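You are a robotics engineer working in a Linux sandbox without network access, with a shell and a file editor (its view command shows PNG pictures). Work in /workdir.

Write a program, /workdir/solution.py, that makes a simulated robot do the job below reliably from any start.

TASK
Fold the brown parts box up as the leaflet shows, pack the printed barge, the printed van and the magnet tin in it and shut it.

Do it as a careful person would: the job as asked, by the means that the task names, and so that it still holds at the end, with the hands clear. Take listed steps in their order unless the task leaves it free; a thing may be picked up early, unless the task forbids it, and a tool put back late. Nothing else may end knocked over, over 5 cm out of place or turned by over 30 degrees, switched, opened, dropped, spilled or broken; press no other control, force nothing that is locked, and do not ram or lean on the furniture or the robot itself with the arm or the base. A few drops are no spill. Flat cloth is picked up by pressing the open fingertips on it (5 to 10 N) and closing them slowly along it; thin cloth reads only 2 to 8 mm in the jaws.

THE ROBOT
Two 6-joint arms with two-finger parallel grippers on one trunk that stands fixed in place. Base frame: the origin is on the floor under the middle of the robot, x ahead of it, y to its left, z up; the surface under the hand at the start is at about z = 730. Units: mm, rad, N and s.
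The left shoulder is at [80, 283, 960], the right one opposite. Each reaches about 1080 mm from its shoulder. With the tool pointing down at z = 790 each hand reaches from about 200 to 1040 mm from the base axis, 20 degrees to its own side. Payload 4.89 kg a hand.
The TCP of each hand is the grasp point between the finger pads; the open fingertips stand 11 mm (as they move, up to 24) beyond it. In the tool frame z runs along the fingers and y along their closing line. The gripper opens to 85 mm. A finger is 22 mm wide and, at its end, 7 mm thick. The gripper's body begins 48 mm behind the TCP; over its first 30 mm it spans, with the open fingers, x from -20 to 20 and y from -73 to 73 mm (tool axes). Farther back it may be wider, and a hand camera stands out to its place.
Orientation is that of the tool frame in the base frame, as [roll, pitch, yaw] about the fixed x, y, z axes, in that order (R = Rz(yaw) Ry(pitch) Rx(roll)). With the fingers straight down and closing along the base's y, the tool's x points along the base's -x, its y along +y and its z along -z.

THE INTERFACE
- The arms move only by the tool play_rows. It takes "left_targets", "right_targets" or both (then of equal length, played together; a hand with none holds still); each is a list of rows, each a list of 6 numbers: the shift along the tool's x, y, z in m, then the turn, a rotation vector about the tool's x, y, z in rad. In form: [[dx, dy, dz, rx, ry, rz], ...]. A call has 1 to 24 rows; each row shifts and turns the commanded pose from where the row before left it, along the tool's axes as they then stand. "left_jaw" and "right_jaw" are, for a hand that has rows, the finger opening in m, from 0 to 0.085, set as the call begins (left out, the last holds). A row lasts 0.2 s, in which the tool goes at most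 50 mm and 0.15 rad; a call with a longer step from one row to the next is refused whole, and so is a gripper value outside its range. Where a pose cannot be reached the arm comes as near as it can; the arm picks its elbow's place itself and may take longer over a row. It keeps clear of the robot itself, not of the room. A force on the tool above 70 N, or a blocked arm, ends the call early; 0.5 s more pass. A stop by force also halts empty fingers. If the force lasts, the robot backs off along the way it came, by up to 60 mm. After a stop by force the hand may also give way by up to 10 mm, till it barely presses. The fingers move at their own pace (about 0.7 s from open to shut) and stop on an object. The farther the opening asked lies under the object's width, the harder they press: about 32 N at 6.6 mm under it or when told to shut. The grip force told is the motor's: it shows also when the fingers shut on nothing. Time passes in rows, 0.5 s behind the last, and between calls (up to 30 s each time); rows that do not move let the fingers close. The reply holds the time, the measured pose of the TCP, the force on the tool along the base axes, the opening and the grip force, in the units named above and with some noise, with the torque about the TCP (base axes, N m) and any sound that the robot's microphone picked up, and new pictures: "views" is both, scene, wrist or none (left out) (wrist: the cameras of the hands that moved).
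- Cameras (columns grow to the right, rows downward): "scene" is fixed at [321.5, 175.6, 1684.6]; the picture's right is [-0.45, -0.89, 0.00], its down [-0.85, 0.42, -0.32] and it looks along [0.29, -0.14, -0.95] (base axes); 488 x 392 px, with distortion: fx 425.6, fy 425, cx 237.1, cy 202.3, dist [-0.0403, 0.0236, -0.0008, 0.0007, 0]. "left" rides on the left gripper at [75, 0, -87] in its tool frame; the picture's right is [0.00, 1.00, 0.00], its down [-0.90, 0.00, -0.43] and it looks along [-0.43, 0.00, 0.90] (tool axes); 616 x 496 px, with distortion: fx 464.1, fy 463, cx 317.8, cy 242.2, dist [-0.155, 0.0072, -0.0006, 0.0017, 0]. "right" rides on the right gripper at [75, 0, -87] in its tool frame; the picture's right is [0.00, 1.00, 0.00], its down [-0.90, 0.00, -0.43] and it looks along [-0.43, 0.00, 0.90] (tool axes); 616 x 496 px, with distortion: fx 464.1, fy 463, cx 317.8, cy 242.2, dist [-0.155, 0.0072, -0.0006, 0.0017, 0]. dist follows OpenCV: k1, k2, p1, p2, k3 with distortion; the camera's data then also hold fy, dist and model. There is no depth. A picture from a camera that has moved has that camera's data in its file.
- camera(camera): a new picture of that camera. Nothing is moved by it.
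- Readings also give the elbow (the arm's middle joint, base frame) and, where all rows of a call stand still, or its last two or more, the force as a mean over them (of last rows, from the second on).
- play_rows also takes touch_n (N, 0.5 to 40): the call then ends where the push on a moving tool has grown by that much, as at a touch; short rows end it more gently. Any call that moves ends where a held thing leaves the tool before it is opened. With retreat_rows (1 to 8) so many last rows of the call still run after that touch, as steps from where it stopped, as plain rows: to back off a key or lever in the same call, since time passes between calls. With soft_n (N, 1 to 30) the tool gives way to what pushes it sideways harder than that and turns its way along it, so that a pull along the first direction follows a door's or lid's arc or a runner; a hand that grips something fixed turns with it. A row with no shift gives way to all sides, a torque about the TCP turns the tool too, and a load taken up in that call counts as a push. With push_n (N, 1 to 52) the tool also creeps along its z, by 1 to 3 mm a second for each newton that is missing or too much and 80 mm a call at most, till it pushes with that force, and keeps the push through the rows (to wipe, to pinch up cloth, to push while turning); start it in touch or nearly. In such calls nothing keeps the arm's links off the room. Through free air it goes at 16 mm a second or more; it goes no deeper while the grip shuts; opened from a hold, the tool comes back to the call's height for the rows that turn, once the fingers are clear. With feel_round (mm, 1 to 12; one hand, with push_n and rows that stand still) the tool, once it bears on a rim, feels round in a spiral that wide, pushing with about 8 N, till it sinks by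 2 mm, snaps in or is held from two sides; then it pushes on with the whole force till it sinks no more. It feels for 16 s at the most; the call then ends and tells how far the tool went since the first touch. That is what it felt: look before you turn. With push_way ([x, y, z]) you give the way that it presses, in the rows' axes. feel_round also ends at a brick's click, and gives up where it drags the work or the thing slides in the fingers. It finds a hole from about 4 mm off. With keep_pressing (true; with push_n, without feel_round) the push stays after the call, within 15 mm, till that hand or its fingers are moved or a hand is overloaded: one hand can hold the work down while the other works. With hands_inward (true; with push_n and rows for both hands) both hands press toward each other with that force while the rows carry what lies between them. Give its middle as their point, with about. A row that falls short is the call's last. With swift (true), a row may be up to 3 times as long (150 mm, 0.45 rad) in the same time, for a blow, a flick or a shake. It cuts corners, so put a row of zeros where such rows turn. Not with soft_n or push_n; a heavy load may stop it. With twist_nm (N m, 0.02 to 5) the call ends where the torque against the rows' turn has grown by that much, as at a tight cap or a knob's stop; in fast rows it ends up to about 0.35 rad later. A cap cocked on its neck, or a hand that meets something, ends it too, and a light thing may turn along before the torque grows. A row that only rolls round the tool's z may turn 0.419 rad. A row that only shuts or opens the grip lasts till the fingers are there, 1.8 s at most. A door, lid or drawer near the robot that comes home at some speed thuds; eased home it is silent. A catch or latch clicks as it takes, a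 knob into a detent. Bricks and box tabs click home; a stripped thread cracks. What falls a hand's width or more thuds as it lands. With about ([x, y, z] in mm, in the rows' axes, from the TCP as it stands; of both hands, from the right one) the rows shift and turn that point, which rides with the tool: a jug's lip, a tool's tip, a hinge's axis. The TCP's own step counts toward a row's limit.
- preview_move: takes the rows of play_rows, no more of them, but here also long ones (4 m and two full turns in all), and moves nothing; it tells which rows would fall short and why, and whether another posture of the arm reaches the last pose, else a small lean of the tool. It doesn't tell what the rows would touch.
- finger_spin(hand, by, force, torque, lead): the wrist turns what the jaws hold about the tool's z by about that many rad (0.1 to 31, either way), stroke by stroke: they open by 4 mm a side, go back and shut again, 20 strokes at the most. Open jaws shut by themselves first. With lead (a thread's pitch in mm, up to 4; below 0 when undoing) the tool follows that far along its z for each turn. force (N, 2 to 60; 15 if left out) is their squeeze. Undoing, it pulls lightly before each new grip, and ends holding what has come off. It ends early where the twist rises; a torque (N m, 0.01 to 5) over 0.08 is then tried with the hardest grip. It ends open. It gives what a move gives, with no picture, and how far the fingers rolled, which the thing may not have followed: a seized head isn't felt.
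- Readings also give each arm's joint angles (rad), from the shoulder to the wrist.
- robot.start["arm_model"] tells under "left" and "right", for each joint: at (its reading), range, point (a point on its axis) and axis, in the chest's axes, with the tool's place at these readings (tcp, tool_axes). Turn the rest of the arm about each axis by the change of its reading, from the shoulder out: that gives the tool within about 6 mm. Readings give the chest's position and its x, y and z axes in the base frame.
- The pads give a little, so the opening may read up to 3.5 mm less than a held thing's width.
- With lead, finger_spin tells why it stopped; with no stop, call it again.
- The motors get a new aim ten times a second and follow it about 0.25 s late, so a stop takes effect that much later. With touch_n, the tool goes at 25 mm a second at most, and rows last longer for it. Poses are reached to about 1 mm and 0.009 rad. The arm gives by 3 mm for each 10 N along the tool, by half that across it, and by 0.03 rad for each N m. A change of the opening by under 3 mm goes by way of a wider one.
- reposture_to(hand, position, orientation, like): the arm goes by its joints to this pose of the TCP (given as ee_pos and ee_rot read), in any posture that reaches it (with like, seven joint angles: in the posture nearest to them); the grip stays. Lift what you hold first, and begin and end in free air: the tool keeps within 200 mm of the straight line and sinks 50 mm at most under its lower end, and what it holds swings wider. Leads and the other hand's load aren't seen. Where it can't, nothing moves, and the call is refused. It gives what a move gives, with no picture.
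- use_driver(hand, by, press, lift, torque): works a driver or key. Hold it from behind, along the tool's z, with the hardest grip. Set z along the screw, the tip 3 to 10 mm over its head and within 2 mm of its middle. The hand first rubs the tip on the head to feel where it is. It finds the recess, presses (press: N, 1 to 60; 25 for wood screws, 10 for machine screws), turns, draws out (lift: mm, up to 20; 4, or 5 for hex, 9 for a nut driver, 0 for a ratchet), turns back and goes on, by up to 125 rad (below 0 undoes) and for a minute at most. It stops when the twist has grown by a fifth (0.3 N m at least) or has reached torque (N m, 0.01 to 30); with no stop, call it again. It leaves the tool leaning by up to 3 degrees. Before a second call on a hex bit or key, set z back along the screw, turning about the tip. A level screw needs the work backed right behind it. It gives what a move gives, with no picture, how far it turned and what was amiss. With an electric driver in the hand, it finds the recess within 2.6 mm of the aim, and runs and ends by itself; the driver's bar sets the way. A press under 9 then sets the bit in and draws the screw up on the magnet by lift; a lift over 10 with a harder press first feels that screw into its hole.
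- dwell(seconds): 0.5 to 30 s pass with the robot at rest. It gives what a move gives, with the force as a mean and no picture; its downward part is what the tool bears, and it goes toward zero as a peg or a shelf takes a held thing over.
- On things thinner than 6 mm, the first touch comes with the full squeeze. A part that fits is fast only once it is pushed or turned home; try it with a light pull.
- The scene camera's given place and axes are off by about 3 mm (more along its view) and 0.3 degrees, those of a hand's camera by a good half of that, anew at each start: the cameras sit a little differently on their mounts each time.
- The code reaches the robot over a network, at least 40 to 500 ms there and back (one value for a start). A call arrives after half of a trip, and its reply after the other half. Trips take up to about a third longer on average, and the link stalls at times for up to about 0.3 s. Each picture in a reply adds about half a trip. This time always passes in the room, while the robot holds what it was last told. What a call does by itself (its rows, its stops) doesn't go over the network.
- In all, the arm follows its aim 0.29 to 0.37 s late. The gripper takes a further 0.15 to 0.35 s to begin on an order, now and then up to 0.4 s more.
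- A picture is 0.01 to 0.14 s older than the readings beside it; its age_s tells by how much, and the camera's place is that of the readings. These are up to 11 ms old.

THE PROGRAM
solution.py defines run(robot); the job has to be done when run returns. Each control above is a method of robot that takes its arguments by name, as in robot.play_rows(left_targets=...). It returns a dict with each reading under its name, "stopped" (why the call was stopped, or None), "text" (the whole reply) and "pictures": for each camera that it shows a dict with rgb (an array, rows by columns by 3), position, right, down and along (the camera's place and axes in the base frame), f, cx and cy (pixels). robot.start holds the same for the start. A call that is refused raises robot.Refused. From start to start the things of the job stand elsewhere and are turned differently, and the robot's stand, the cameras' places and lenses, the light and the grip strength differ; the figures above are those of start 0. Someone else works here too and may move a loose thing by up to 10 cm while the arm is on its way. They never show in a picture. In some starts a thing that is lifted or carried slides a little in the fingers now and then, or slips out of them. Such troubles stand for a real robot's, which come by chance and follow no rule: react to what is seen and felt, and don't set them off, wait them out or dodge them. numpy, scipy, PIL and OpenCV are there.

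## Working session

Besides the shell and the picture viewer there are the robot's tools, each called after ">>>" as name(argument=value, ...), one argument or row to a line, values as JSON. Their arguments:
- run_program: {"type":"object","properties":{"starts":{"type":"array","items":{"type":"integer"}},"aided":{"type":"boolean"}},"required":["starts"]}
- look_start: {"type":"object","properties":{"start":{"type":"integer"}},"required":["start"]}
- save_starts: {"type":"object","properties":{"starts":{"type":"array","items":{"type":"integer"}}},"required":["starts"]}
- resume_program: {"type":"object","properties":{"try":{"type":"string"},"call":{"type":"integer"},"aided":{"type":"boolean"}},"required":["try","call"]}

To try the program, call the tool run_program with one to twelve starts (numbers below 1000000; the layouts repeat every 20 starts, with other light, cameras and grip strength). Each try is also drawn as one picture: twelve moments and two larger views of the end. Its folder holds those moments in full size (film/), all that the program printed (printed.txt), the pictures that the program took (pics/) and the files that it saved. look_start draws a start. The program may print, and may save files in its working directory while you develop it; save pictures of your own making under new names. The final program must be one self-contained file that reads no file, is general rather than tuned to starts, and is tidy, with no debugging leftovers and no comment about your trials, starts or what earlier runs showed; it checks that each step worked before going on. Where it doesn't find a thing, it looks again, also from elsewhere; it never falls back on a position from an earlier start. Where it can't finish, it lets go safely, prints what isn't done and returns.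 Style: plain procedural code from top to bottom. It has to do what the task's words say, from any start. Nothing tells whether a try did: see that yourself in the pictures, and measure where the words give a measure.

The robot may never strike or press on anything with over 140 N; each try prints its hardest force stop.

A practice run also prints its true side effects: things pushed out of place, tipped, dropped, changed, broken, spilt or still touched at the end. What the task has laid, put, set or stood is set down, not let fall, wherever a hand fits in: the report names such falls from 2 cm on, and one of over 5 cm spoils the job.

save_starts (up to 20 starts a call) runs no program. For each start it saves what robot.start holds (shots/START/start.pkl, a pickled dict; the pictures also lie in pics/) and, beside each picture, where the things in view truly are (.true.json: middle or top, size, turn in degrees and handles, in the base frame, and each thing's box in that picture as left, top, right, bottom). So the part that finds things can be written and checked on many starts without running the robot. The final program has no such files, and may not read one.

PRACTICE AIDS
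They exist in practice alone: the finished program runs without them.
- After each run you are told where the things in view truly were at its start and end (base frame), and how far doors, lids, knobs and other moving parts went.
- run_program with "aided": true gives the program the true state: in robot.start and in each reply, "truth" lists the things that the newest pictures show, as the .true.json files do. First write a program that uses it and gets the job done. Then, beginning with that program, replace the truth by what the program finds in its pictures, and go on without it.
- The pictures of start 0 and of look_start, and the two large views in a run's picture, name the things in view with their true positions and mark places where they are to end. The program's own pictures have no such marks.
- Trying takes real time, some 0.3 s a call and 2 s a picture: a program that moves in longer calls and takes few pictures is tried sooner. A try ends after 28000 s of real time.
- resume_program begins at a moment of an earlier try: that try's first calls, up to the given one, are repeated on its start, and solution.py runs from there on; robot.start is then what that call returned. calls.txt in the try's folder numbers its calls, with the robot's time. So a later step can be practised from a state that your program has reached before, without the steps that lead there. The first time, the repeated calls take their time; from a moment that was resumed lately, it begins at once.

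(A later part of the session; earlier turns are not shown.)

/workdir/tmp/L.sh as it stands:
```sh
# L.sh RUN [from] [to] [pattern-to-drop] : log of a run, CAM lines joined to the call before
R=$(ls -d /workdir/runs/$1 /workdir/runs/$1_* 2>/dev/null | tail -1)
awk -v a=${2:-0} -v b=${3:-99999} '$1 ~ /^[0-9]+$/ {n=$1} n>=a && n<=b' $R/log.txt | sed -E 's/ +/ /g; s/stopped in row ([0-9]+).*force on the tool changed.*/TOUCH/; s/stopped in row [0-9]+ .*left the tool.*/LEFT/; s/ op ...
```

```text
<run_path>.Trouble: the barge cannot be found

start 38: the program ran to its end; ended at 729 s after 214 calls; force stops 2, the hardest at 80 N; side effects: none; picture: runs/039_start38/film.png
truly, at the start (base frame, mm): brown parts box middle [600.0, 47.0, 731.0], turned 127.0 degrees; printed barge middle [402.0, 156.0, 739.0], turned -113.0 degrees; brown parts box inside top [599.0, 46.0, 733.0], turned 127.0 degrees; printed van middle [821.0, 76.0, 739.0], turned 130.0 degrees; magnet tin middle [940.0, 43.0, 738.0], turned -134.0 degrees; parts box leaflet middle [886.0, 314.0, 863.0], turned -45.0 degrees; brown parts box right front ear middle [607.0, 183.0, 731.0], turned to -0.0 degrees (shut 90.0, open 0.0); brown parts box left back ear middle [595.0, -86.0, 731.0], turned to 0.0 degrees (shut 90.0, open 0.0); brown parts box left side middle [662.0, -36.0, 731.0], turned to -0.0 degrees (shut 90.0, open 0.0); brown parts box left lid wing middle [523.0, -127.0, 731.0], turned to 0.0 degrees (shut 90.0, open 0.0); brown parts box inner wall middle [709.0, 129.0, 731.0], turned to 0.0 degrees (shut 90.0, open 0.0); brown parts box wall top middle [688.0, 113.0, 731.0], turned to -0.0 degrees (shut 90.0, open 0.0); brown parts box right side middle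 [538.0, 131.0, 731.0], turned to -0.0 degrees (shut 90.0, open 0.0); brown parts box left front ear middle [732.0, 16.0, 731.0], turned to -0.0 degrees (shut 90.0, open 0.0); brown parts box front wall middle [667.0, 98.0, 731.0], turned to -0.0 degrees (shut 90.0, open 0.0); yellow tray middle [976.0, -262.0, 742.0], turned -45.0 degrees
truly, at the end (base frame, mm): brown parts box middle [623.0, 52.0, 731.0], turned 124.0 degrees; printed barge middle [402.0, 156.0, 739.0], turned -113.0 degrees; brown parts box inside top [621.0, 51.0, 733.0], turned 124.0 degrees; printed van middle [821.0, 76.0, 739.0], turned 130.0 degrees; magnet tin middle [940.0, 43.0, 738.0], turned -134.0 degrees; brown parts box left back ear middle [606.0, -27.0, 753.0], turned to 89.1 degrees (shut 90.0, open 0.0); brown parts box inner wall middle [678.0, 89.0, 782.0], turned to 50.6 degrees (shut 90.0, open 0.0); brown parts box back wall middle [553.0, 4.0, 732.0], turned to 0.1 degrees (shut 90.0, open 0.0); brown parts box wall top middle [696.0, 101.0, 770.0], turned to 55.5 degrees (shut 90.0, open 0.0); brown parts box right front ear middle [642.0, 128.0, 754.0], turned to 89.6 degrees (shut 90.0, open 0.0); brown parts box right back ear middle [542.0, 64.0, 753.0], turned to 86.3 degrees (shut 90.0, open 0.0); brown parts box left side middle [668.0, -15.0, 754.0], turned to 91.2 degrees (shut 90.0, open 0.0); brown parts box right side middle [577.0, 119.0, 754.0], turned to 91.0 degrees (shut 90.0, open 0.0); brown parts box front wall middle [685.0, 94.0, 749.0], turned to 52.3 degrees (shut 90.0, open 0.0); brown parts box lid middle [488.0, -40.0, 732.0], turned to -0.1 degrees (shut 90.0, open 0.0); brown parts box left front ear middle [701.0, 41.0, 753.0], turned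 to 88.2 degrees (shut 90.0, open 0.0)
truly, parts that move: brown parts box right front ear turns from 90 (shut) to 0 (open) degrees: -0 at the start, -50.3 to 166 on the way, 89.6 at the end; brown parts box left back ear turns from 90 (shut) to 0 (open) degrees: 0 at the start, -52.4 to 165.2 on the way, 89.1 at the end; brown parts box left side turns from 90 (shut) to 0 (open) degrees: -0 at the start, -0 to 152.7 on the way, 91.2 at the end; brown parts box left lid wing turns from 90 (shut) to 0 (open) degrees: 0 at the start, 0 to 0 on the way, -0 at the end; brown parts box inner wall turns from 90 (shut) to 0 (open) degrees: 0 at the start, 0 to 85.1 on the way, 50.6 at the end; brown parts box wall top turns from 90 (shut) to 0 (open) degrees: -0 at the start, -0 to 97.6 on the way, 55.5 at the end; brown parts box right side turns from 90 (shut) to 0 (open) degrees: -0 at the start, -0 to 152.1 on the way, 91 at the end; brown parts box left front ear turns from 90 (shut) to 0 (open) degrees: -0 at the start, -52.4 to 161 on the way, 88.2 at the end
fold_front: the inner wall jams
fold_front: the jaws do not go over the front wall
fold_front: stopped in row 10 (left hand): the force on the tool passed its limit at 77 N (the readings are from after the stop); the commanded pose is now the measured one
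fold_front: stopped in row 10 (left hand): the force on the tool passed its limit at 80 N (the readings are from after the stop); the commanded pose is now the measured one
and: poses + poses[-1:] * rest}, stride, **options)
  File "solution.py", line 831, in play
    raise Trouble(stopped)
<run_path>.Trouble: stopped in row 10 (left hand): the force on the tool passed its limit at 80 N (the readings are from after the stop); the commanded pose is now the measured one
```

```bash
cd /workdir; DROP='(l|r)be=[0-9-]+ ?' sh tmp/L.sh 039_start39 18 95 "XXXX" | grep -v "fit \|glide.* \(3[01][0-9]\|32[0-9]\)\.[0-9]\]" | cut -c1-170 | head -90
```

```text
 | 
 SEE scene True err [3.4 2.8] 0.4
 ITEMS ['van', 'barge', 'tin'] van (array([ 1.4, -1.8]), -1) barge (array([-2.6, 0.2]), 1) tin (array([-2.6, -2.8]), -2)
== CHECKPOINT j0 call 18
 PLACE [651.4 38.2 53.5] [-75. 15. 0.] 36s
19 glide l [-144.6 264.2 135.1] F[ 0.3 -0. 0.7] op85.4 | 
 ITEMS ['barge'] barge (array([ 0.4, -0.8]), 1)
21 glide l [-141.9 257.9 87.2] F[-0.1 0.6 0. ] op53.0 
22 pick l [-143.8 258.9 27.8] F[-0.1 -0.3 -0.1] op53.0 
23 pick l [-143.6 258.9 28. ] F[ 0.1 -0.3 0.7] op30.9 
24 glide l [-144.2 258.1 94.3] F[-0.7 -0.1 -0.9] op30.9 
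25 glide l [277.9 372.4 89.5] F[ 0.6 0.5 -0.2] op30.9 
26 set_down l [280.9 368.4 23.8] F[-0.5 0.1 -0.4] op30.9 
27 set_down l [280.6 368.3 23.7] F[-0.3 0.3 -0.1] op40.5 heard: thud
28 glide l [280.4 369.1 102.9] F[-0.8 -0.2 0.5] op40.5 
30 glide l [ 37.9 179.5 169.1] F[-0.5 0. 1.2] 
31 glide l [ 0.9 -19.2 100.6] F[-0.1 0.3 1.1] 
32 slide_box<make_room l [ 0.3 -20.7 28.7] F[1.1 0.2 1.2] TOUCH
33 slide_box<make_room l [-40.9 64.9 28.4] F[ 0.2 -2. 5.1] 
34 slide_box<make_room l [-9.8 -3.5 95.9] F[-0.2 0.6 0. ] 
35 glide l [ -0. 5.7 226.3] F[-0.5 -0.5 0.1] op85.2 
36 glide l [ 2.5 8.2 270.6] F[-0.3 1.7 0.2] op85.2 | 
 SEE left True err [ 0.2 -0.4] 0.2
 ITEMS ['van', 'barge', 'tin']
 PLACE [660.2 31.6 52.2] [-15. 0. 0.] 0s
39 glide l [ 39. 163.9 168.6] F[-0.3 -1.2 -0.3] 
40 glide l [ -0.9 -19. 100.9] F[ 0.1 -0.1 -0.6] 
41 slide_box<make_room l [ 0.3 -19.5 28.5] F[-0.7 0.1 1.3] TOUCH
42 slide_box<make_room l [-13.7 -2.4 28.5] F[ 1.6 -1.6 5.4] 
43 slide_box<make_room l [ -4.4 -13.9 96.1] F[ 0.9 0.5 -0.4] 
44 glide l [ 1.8 3.4 226.3] F[-0.2 0.7 0. ] op85.1 
45 glide l [ 3.8 9.5 270.4] F[0.1 0.1 0.7] op85.1 | 
 SEE left True err [-0.3 -0.1] -0.3
 ITEMS ['van', 'barge', 'tin']
48 glide r [-55.6 -0.4 91.4] F[ 0.4 -0. 0.4] 
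49 pin r [-29.6 1.1 36.3] F[-0.2 0.2 0.5] 
50 pin r [-29.5 1.2 28.5] F[-4.8 2.3 20.4] 
51 glide l [ 98.7 143.9 247.1] F[-0.4 0.3 -0.4] 
52 glide l [ 91.7 41.1 229. ] F[ 0.5 0. -0.3] | 
 SEE left True err [ 0.3 -0.4] -0.0
54 glide l [143.5 -1.7 94.2] F[-0.2 -0.3 -0.6] 
55 glide l [142.2 0.9 31.1] F[-0.4 0.4 -0.1] 
56 touch_table l [141.2 0.9 24. ] F[-0.1 -0.2 2.2] TOUCH
57 lift_edge<fold_side l [141.2 0.7 24. ] F[-1.1 2.1 2.9] 
58 push_and_lift l [137.6 -1.1 24.1] F[3.5 3. 3.3] 
59 push_and_lift l [137.3 -0.9 24.2] F[11.1 -2.7 1. ] 
60 push_and_lift l [113.9 -0.1 59.2] F[ 4.7 -1.4 2.5] 
61 lift_edge<fold_side l [118.2 -0.9 64.6] F[-0.3 -0.3 -0.1] 
62 lift_edge<fold_side l [149.4 -0.3 64.1] F[-0.1 -0.7 1.4] 
!! fold_side: INJECTED ('fold_over', 1, None)
63 glide<let_go l [149.9 -0.5 154.3] F[-0.1 -0.2 -0.7] 
64 glide r [-29.6 1.8 38.7] F[ 0.4 -0.6 -0.2] 
65 glide<let_go r [-75. 2.4 115.4] F[-0.4 -0. 0.9] 
 SEE scene True err [-0. 0.6] 0.1
70 glide l [ 3.6 10.3 268. ] F[-0.4 -0.2 -0.6] op85.1 | rs=30
 SEE left True err [-0.1 0.5] -0.0
 ITEMS ['van', 'barge', 'tin']
 ITEMS ['van', 'barge', 'tin'] van (array([ 0.9, -1.5]), -1) tin (array([-1.1, -2.5]), -2)
72 glide l [334.2 310.6 352. ] F[0.2 0.7 0.9] op85.1 | 
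 ITEMS ['barge']
74 glide l [ 25.1 -10.8 349.1] F[-0.3 0.4 -0.3] op85.1 | rs=30
 ITEMS ['barge']
77 glide r [ -79.6 -275.3 346.8] F[-0.5 0.2 0.8] op85.0 
78 glide r [ -57.9 -286.1 348.4] F[ 0.1 -0.4 -0.5] op85.0 | 
 ITEMS ['barge']
82 glide l [ 53.6 242.9 351.6] F[ 0.4 0. -0.4] op85.1 | rs=30
 ITEMS ['barge']
84 glide l [127.3 -48.1 351.2] F[-0.6 -0.6 0.6] op85.1 
85 glide l [ 161.5 -181.5 349.4] F[0.3 0.4 0.6] op85.1 | rs=30
 ITEMS ['barge']
87 glide l [143.1 298.7 331.1] F[ 0. -0.2 -0.3] op85.1 
89 glide r [-193. -189.8 348.6] F[ 0.1 -0. -0.5] op85.0 | 
 ITEMS ['barge']
92 glide l [-162.1 181.5 345.4] F[-0.5 -0.2 -0.5] op85.1 | 
 ITEMS ['barge']
94 glide l [232.3 141.5 351.9] F[ 0.7 -0.6 -0.1] op85.1 | rs=30
 ITEMS ['barge']
!! fold_side: the barge cannot be found
```

```bash
cd /workdir && ls && wc -l src/*.py
```

```text
__pycache__
dev
pics
runs
shots
solution.py
src
start0
tmp
   69 src/dev.py
  148 src/p1_base.py
   76 src/p2_arm.py
  177 src/p3_vision.py
   95 src/p4_map.py
  157 src/p5_paths.py
  133 src/p6_plan.py
  386 src/p7_motion.py
  444 src/p8_steps.py
   94 src/p9_run.py
 1779 total
```

```bash
cd /workdir && cat src/p8_steps.py
```

```text
# ------------------------------------------------------------------------- handling the items

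def grips(name, upright):
    """Ways to hold an item, in its own frame: the pose, the width in the jaws, and how awkward it is.

    For packing only the upright grip will do; leaning ones reach farther.
    """
    (length, width, _), _, _, lengthwise = ITEMS[name]
    leans = [(0, 0)] if upright else list(product((0, 12, -12, 24, -24, 34, -34), (0, 12, -12)))
    for turn in (0, 90, 180, 270):
        across, other_way = (length, not lengthwise) if turn % 180 else (width, lengthwise)
        for lean, roll in leans if across < 60 and not (upright and other_way) else ():
            axes = tool_axes(heading(turn), lean) @ Rotation.from_euler('x', roll, degrees=True).as_matrix()
            height = 3 + 11 * abs(axes[2, 0]) + (across / 2 + 11) * abs(axes[2, 1])
            tip = UP * 10 + axes[:, 2] * (height - 10) / axes[2, 2]
            yield pose(tip - axes[:, 2] * tip_depth(across), axes), across, other_way + abs(lean) / 8 + abs(roll) / 2


def in_box(place):
    return bool(np.all(abs(carried(np.linalg.inv(table_frame(state.box)), level(place))[:2]) < (80, 58)))


def item_frame(place):
    return raised(table_frame(place), CARD * in_box(place))


def standing_things(without):
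    """What a hand that grips or sets down an item must miss: all but the box's low parts."""
    card = box_points(state.folds)
    points = [carried(table_frame(state.box), card[card[:, 2] > 30])]
    points += [item_points(name, place) for name, place in state.items.items() if name != without]
    return [state.scenery, cKDTree(np.concatenate(points))]


def plan_carry(name, origin, goal, upright):
    """The best hand and grip to take an item from one place to another, and the room that they leave."""
    obstacles, options = standing_things(name), []
    for hand, (grip, width, awkward), turn in product(HANDS, grips(name, upright), (0, 180)):
        poses = np.array([item_frame(origin) @ grip, item_frame(goal + (0, 0, turn)) @ grip])
        room = min(clearance(hand, [end, backed(end, rise)], width + spare, obstacles).min()
                   for end, rise, spare in zip(poses, (110, 70), (8 if in_box(origin) else 20, 8)))
        spin = abs(arm_joints(hand, poses).spin).sum()
        options.append((min(room, 5) - awkward - spin / 100 + HANDS[hand] * origin[1] / 300,
                        SimpleNamespace(room=room, hand=hand, grip=grip, width=width, goal=goal + (0, 0, turn))))
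    return max(options, key=lambda option: option[0])[1]


def pick(name, goal):
    """Look at an item closely and grip it; return the plan for carrying it to its goal."""
    for _ in range(4):
        expected = state.items[name]
        carry = plan_carry(name, expected, goal, in_box(goal))
        if carry.room < -12:
            raise Trouble(f'the {name} cannot be gripped where it lies')
        hand, width = carry.hand, carry.width
        park(OTHER[hand])
        travel(hand, backed(item_frame(expected) @ carry.grip, 110), jaw=85)
        if not note_items(take_picture(hand), [name], expected, 170, 1.0, 0.5):
            raise Trouble(f'the {name} is not where it was seen')
        place = state.items[name]
        place[2] = expected[2] + wrapped(place[2] - expected[2], 180)
        if near(place, expected, 15, 20):
            break
    grip = item_frame(place) @ carry.grip
    glide(hand, backed(grip, 60), 20, jaw=width + (12 if in_box(place) else 22))
    if move(hand, grip, 5, touch_n=5):
        nudge(hand, UP)
        if state.aim[hand][2, 3] > grip[2, 3] + 7:
            withdraw(hand)
            raise Trouble(f'the fingers landed on something beside the {name}')
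    move(hand, state.aim[hand], rest=5, jaw=0)
    if not 0.55 * width < opening(hand) < width + 5:
        move(hand, state.aim[hand], rest=4, jaw=min(85, width + 22))
        withdraw(hand)
        raise Trouble(f'the fingers missed the {name}')
    state.load, state.carrier = name, hand
    state.packed.discard(name)
    glide(hand, raised(backed(state.aim[hand], 30), 36), 10)
    return carry


def set_down(name, carry, goal):
    """Carry the held item over to a place and lower it till it touches; let go if it is down."""
    hand, target = carry.hand, item_frame(goal) @ carry.grip
    travel(hand, raised(target, 64))
    if opening(hand) < 0.55 * carry.width:
        raise Trouble(f'the {name} slipped out of the fingers')
    move(hand, raised(target, -4), 4, touch_n=2.5)
    if state.aim[hand][2, 3] > target[2, 3] + 12:
        glide(hand, raised(target, 64), 10)
        return False
    state.load, state.items[name] = None, goal
    move(hand, state.aim[hand], rest=4, jaw=opening(hand) + 9)
    glide(hand, raised(state.aim[hand], 80), 10)
    return True


def shift_item(name, goal):
    """Move an item to a place; where something is in the way there, put it back."""
    carry = pick(name, goal)
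    if not set_down(name, carry, carry.goal):
        set_down(name, carry, state.items[name])
        raise Trouble(f'the {name} met something on its way down')


def free_spot(name, zone):
    """The nearest roomy and handy place for an item outside the zone that the box needs."""
    here = state.items[name]
    spots = here[:2] + np.mgrid[-600:601:15, -600:601:15].reshape(2, -1).T
    others = cKDTree([place[:2] for other, place in state.items.items() if other != name])
    card = cKDTree(carried(table_frame(state.box), box_points(state.folds))[:, :2])
    room = np.min([zone.query(spots)[0] - 25, card.query(spots)[0] - 25, others.query(spots)[0] - 45,
                   on_map(state.room, spots)], axis=0) - ITEMS[name][0][0] / 2
    cost = np.linalg.norm(spots - here[:2], axis=1) + 8 * np.maximum(30 - room, 0)
    for index in sorted(np.flatnonzero(room > 0), key=cost.__getitem__):
        place = np.array([*spots[index], here[2]])
        if plan_carry(name, place, place, True).room > 4:
            return place
    raise Trouble(f'there is no room to put the {name} aside')


def slide_box(place):
    """Slide the box over the table under light pressure.  It lags, so the fingers go a little farther."""
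    change = place - state.box
    beyond = place + change * min(0.6, 20 / np.linalg.norm(change * (1, 1, 2.5)))
    goal = beyond if slide_holds(beyond) else place
    holds = slide_holds(goal)
    for hand in HANDS:
        park(hand)
    for hand, hold in holds.items():
        travel(hand, raised(placed(hold), 70), jaw=0)
    for hand, hold in holds.items():
        touched = move(hand, raised(placed(hold), -10), 4, touch_n=2)
        if not touched or state.aim[hand][2, 3] > placed(hold)[2, 3] + 8:
            raise Trouble('the box is not where it was seen')
    frames = np.array([table_frame(between) for between in slide_path(goal)])
    pressed = {hand: raised(np.linalg.inv(frames[0]) @ state.aim[hand], -2.5) for hand in holds}
    play({hand: frames @ pressed[hand] for hand in holds}, 8)
    move_box(place)
    play({hand: [raised(state.aim[hand], 70)] for hand in holds}, 12)
    inspect()


def near(place, other, distance, angle):
    return np.linalg.norm(place[:2] - other[:2]) < distance and abs(wrapped(place[2] - other[2])) < angle


def make_room(names):
    """Move items aside and slide the box, as far as these steps need it."""
    for _ in range(12):
        settled = names[0] in state.plan and near(state.box, state.plan[names[0]], 7, 3)
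        place = state.box if settled else best_place(names)
        state.plan = dict.fromkeys(names, state.plan[names[0]] if settled else place)
        zone = keep_out(names, place)
        hindering = [name for name, spot in state.items.items() if not in_box(spot) and in_the_way(zone, name, spot)]
        for name in hindering:
            shift_item(name, free_spot(name, zone))
        if np.any(place != state.box):
            slide_box(place)
        elif hindering:
            inspect()
        else:
            return
    raise Trouble('the box does not stay where it is put')


# ------------------------------------------------------------------------------------- folding

def begin(name, focus):
    """Pin the box for a step, and let the working hand see exactly where it lies."""
    roles, expected = cast(name, state.box), state.box
    if roles.room < -6:
        raise Trouble('there is no room to work')
    park(roles.worker)
    pin(roles.holder, placed(roles.hold))
    out = bearing(STEPS[name].out)
    views = [pose(level(focus + further * heading(out), height), tool_axes(heading(out + turn)))
             for height, further, turn in product((230, 170, 120), (0, 35, 70, -35), (0, 30, -30, 60, -60))]
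    if not see_box(look_from(roles.worker, placed(np.array(views)))):
        raise Trouble('the box is not to be seen')
    if not near(state.box, expected, 12, 6):
        raise Trouble('the box is not where it was seen')
    return roles


def end(roles):
    withdraw(roles.worker, 70)
    unpin()
    glide(roles.holder, backed(state.aim[roles.holder], 70), 15)


def push_and_lift(hand, edge, out, length, top, push):
    """From the table, press a panel's edge toward its crease and swing it up by friction."""
    outward = box_way(level(out))
    felt = 0
    for _ in range(4):
        move(hand, edge, 2, rest=3)
        felt = force(hand, level(out))
        if felt > push - 2:
            break
        edge = shifted(edge, -outward * min(3, (push - felt) / 2.5))
    else:
        return False
    radius = length + 1 - felt / 2.5
    path = []
    for angle in (2, 4, 7, *range(10, top + 1, 5)):
        reach, rise = radius * heading(angle) - (0.5 + np.radians(angle)) * heading(angle + 90)
        path.append(shifted(edge, outward * (reach - radius) + UP * (rise + 1)))
    move(hand, path, rest=2)
    return True


def touch_table(hand):
    """Lower shut fingers to the table, and return the height of their TCP there."""
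    if move(hand, raised(state.aim[hand], state.table + 20 - state.aim[hand][2, 3]), 1, touch_n=2):
        return state.aim[hand][2, 3]
    raise Trouble('the fingers found no table')


def lift_edge(hand, crease, out, length, top=60, push=12):
    """Raise a flat panel by its edge, so that it stays standing off the table.

    That has worked if the edge still bears on the fingers at the top, or if they pass under it.
    """
    beside = placed(fingers(crease, out, (length + 6, 7)))
    travel(hand, raised(beside, 60), jaw=0)
    for attempt in range(3):
        glide(hand, beside, 15)
        edge, table = placed(fingers(crease, out, (length - 2, 0))), touch_table(hand)
        edge[2, 3] = table - 1 - 0.4 * attempt
        nudge(hand, UP * (edge[2, 3] - table))
        if push_and_lift(hand, edge, out, length, top, push + 2 * attempt):
            lifted = np.hypot(force(hand, level(out)), force(hand, UP)) > 1.8
        else:
            lifted = measured(hand)[2, 3] < table + 0.8
        nudge(hand, box_way(level(out) * 6 + UP * 6), 2)
        nudge(hand, box_way(level(out) * (length / 2 + 8)), 10)
        if lifted:
            return
    raise Trouble('the edge would not come up')


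def fold_over(hand, path, seconds):
    """Fold a panel well past square and hold it there, so that it springs back to about square."""
    path = placed(path)
    glide(hand, raised(path[0], 20))
    move(hand, path, 6, rest=3)
    wait(seconds)
    move(hand, path[:5:-1], 10)
    withdraw(hand)


def fold_side(side):
    """Fold a side up and both its ears in; that pushes the side back, so set it upright again."""
    label = 'right' if side > 0 else 'left'
    name, ears = f'{label} side', [f'{label} front ear', f'{label} back ear']
    crease, out = (81.5 * side, 0), (side, 0)
    roles = begin(name, (90 * side, 40))
    hand = roles.worker
    if state.folds.get(name, 0) < 70:
        lift_edge(hand, crease, out, WALL)
        fold_over(hand, sweep_path(crease, out, WALL, 160), 8)
    state.folds[name] = 91
    for ear, way in zip(ears, (-1, 1)):
        path = placed(ear_path(side, way))
        travel(hand, raised(path[0], 55))
        move(hand, path, 15, rest=3)
        move(hand, path[:14:-1], 15)
        withdraw(hand, 55)
        state.folds[ear] = 89
    path = placed(sweep_path(crease, out, WALL, 100)[5:])
    travel(hand, raised(path[0], 10))
    move(hand, path, 5, touch_n=6)
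    move(hand, path[3], 10)
    end(roles)
    confirm([name, *ears], (0, 10))


def push_tab(hand, way):
    """Push the inner wall upright, rising so that its tabs do not dig in, and stand on the floor by it."""
    path = [at_tab((-21, 4), way), at_tab((-9, 12), way, -3), at_tab((-9, -6), way, -3)]
    for _ in range(4):
        move(hand, placed(np.array(path)), 3, rest=3)
        if force(hand, level(BACK)) < 14:
            return
    raise Trouble('the inner wall jams')


def pinch_tab(hand, way):
    """Pinch the inner wall against the front wall, hard and lightly by turns, till both tabs click home."""
    travel(hand, raised(placed(astride_tab(way)), 70), jaw=32)
    if move(hand, placed(astride_tab(way)), 5, touch_n=8):
        raise Trouble('the jaws do not go over the front wall')
    for width in (14, 0, 15, 10.5) * 5:
        if state.clicks < 2:
            move(hand, state.aim[hand], rest=6, jaw=width)
    move(hand, state.aim[hand], rest=4, jaw=24)


def fold_front():
    """Fold the front wall up and its inner wall over; then press on its top and pinch the tabs home."""
    if state.folds.get('front wall', 0) > 82:
        state.folds.update(LOCKED_FRONT)
        return
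    roles = begin('front', (0, -100))
    hand, way = roles.worker, roles.way
    creased = state.folds.get('front wall', 0) > 35
    if not creased:
        lift_edge(hand, (TAB * way, -110), FRONT, 49, top=70, push=9)
    path = placed(inner_wall_path(way, creased))
    travel(hand, raised(path[0], 20))
    state.folds.update(SPRUNG_FRONT)
    state.clicks = 0
    move(hand, path[:-7], 4 if creased else 7); peek(hand)
    move(hand, path[-7:-4], 4); peek(hand)
    move(hand, path[-4:], 4); peek(hand)
    push_tab(hand, way); peek(hand)
    state.folds.update(LOCKED_FRONT)
    unpin()
    withdraw(roles.holder, 60)
    pin(roles.holder, placed(wall_top_hold(roles.holder, way, table_frame(state.box))[0]), 30)
    wait(2); peek(hand)
    move(hand, placed(np.array([at_tab((-13, 6), way), at_tab((-22, 9), way)])), 3)
    withdraw(hand, 75)
    if state.clicks < 2:
        pinch_tab(hand, way)
    end(roles)
    confirm(['front wall'], (0, 10), slack=7)


def fold_wing(side):
    name = 'right wing' if side > 0 else 'left wing'
    crease, out = (77 * side, 176), (side, 0)
    roles = begin(name, (90 * side, 120))
    lift_edge(roles.worker, crease, out, 37.5)
    fold_over(roles.worker, sweep_path(crease, out, 37.5, 170, depth=9), 2)
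    state.folds[name] = 96
    end(roles)
    confirm([name], (0, 110))


def lift_flap():
    """Start the flap's crease.  It has to stay springy, for it holds the shut lid by its pressure."""
    roles = begin('flap', (0, 190))
    lift_edge(roles.worker, (0, 219.6), BACK, 37.4, top=65)
    state.folds['flap'] = 30
    end(roles)
    inspect(focus=(0, 110))


def raise_back_wall():
    """Fold the flap up, lift the lid by its root, and fold the back wall up against the ears."""
    roles = begin('lid', (0, 150))
    hand = roles.worker
    if state.folds.get('back wall', 0) + state.folds.get('lid', 0) < 15:
        path = placed(sweep_path((0, 219.6), BACK, 37.4, 84, lean=0))
        travel(hand, raised(path[0], 50))
        glide(hand, raised(path[0], 5), 10)
        move(hand, path, 5, rest=2); peek(hand)
        state.folds['flap'] = 51
        move(hand, placed(at_back((162, 8), 0)), 4, rest=2); peek(hand)
        edge = placed(at_back((158.6, 0), 0))
        edge[2, 3] = touch_table(hand) + 0.5
        if not push_and_lift(hand, edge, BACK, LID, 60, 8):
            raise Trouble('the lid would not come up')
        nudge(hand, box_way((0, 75, 0)), 10)
        state.folds['lid'] = 28
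    path = placed(RAISE_BACK_WALL)
    travel(hand, backed(path[0], 30)); peek(hand)
    state.folds.update({'back wall': 47, 'lid': 27})
    move(hand, path, 7, rest=2); peek(hand)
    wait(4)
    move(hand, placed(LEAVE_BACK_WALL), 10)
    glide(hand, backed(state.aim[hand], 70), 15); peek(hand)
    unpin()
    withdraw(roles.holder, 60)
    confirm(['back wall'], (0, 0))


# ------------------------------------------------------------------------ packing and shutting

def clear_of_the_walls(name, place):
    """Whether an item lies in the box and leaves room for the wings and the flap to come down."""
    points = carried(np.linalg.inv(table_frame(state.box)), item_points(name, place))
    return abs(points[:, 0]).max() < 74 and -48 < points[:, 1].min() and points[:, 1].max() < 60


def place_in_box(name):
    """An item's own place in the box, or the roomiest other one if something lies there."""
    _, middle, angle, _ = ITEMS[name]
    others = [item_points(other, place)[:, :2] for other, place in state.items.items() if other != name]
    others = cKDTree(np.concatenate(others))
    options = []
    for *middle, angle in [(*middle, angle), *product(range(-55, 56, 5), range(-30, 36, 5), (0, 90))]:
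        place = np.array([*box_point(middle)[:2], state.box[2] + angle])
        gap = others.query(item_points(name, place)[:, :2])[0].min()
        if gap > 6 and clear_of_the_walls(name, place):
            if not options and middle == list(ITEMS[name][1]):
                return place
            options.append((min(gap, plan_carry(name, place, place, True).room + 14), place))
    if not options:
        raise Trouble(f'there is no room for the {name} in the box')
    return max(options, key=lambda option: option[0])[1]


def pack(*names):
    """Put these items in their places in the box, and see that they lie there."""
    for name in names:
        if name not in state.packed:
            here = state.items[name]
            if not in_box(here) and plan_carry(name, here, here, True).room < 0:
                shift_item(name, free_spot(name, keep_out(['lid'], state.box)))
            shift_item(name, place_in_box(name))
            state.packed.add(name)
    seen = note_items(inspect(focus=(0, 0)), names, state.box, 150, 1.0, 0.5)
    state.packed = {name for name in seen if clear_of_the_walls(name, state.items[name])}
    for name in set(names) - state.packed:
        raise Trouble(f'the {name} is not in its place')


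def shut_lid():
    """Bring the lid over, tuck its flap in behind the front wall, and press it home."""
    roles = begin('lid', (0, 20))
    back, front = roles.worker, roles.holder
    path = placed(BRING_LID)
    travel(back, backed(path[0], 60))
    glide(back, path[0], 10)
    move(back, path, 5, rest=2); peek(back)
    state.folds.update({'back wall': 88, 'lid': 60})
    unpin()
    glide(front, backed(state.aim[front], 25), 10)
    glide(front, placed(TUCK_FLAP[0]), 10); peek(front)
    move(front, placed(TUCK_FLAP), 4, rest=2); peek(front)
    move(back, placed(LOWER_LID), 4, rest=2); peek(front)
    glide(front, placed(LEAVE_FLAP), 10); peek(front)
    move(back, placed(PRESS_LID), 4, rest=2); peek(front)
    wait(3)
    state.folds.update({'back wall': 90, 'lid': 91, 'flap': 88})
    nudge(back, UP * 15, 4)
    withdraw(back)
    if not lid_is_down():
        raise Trouble('the lid did not stay shut')
```

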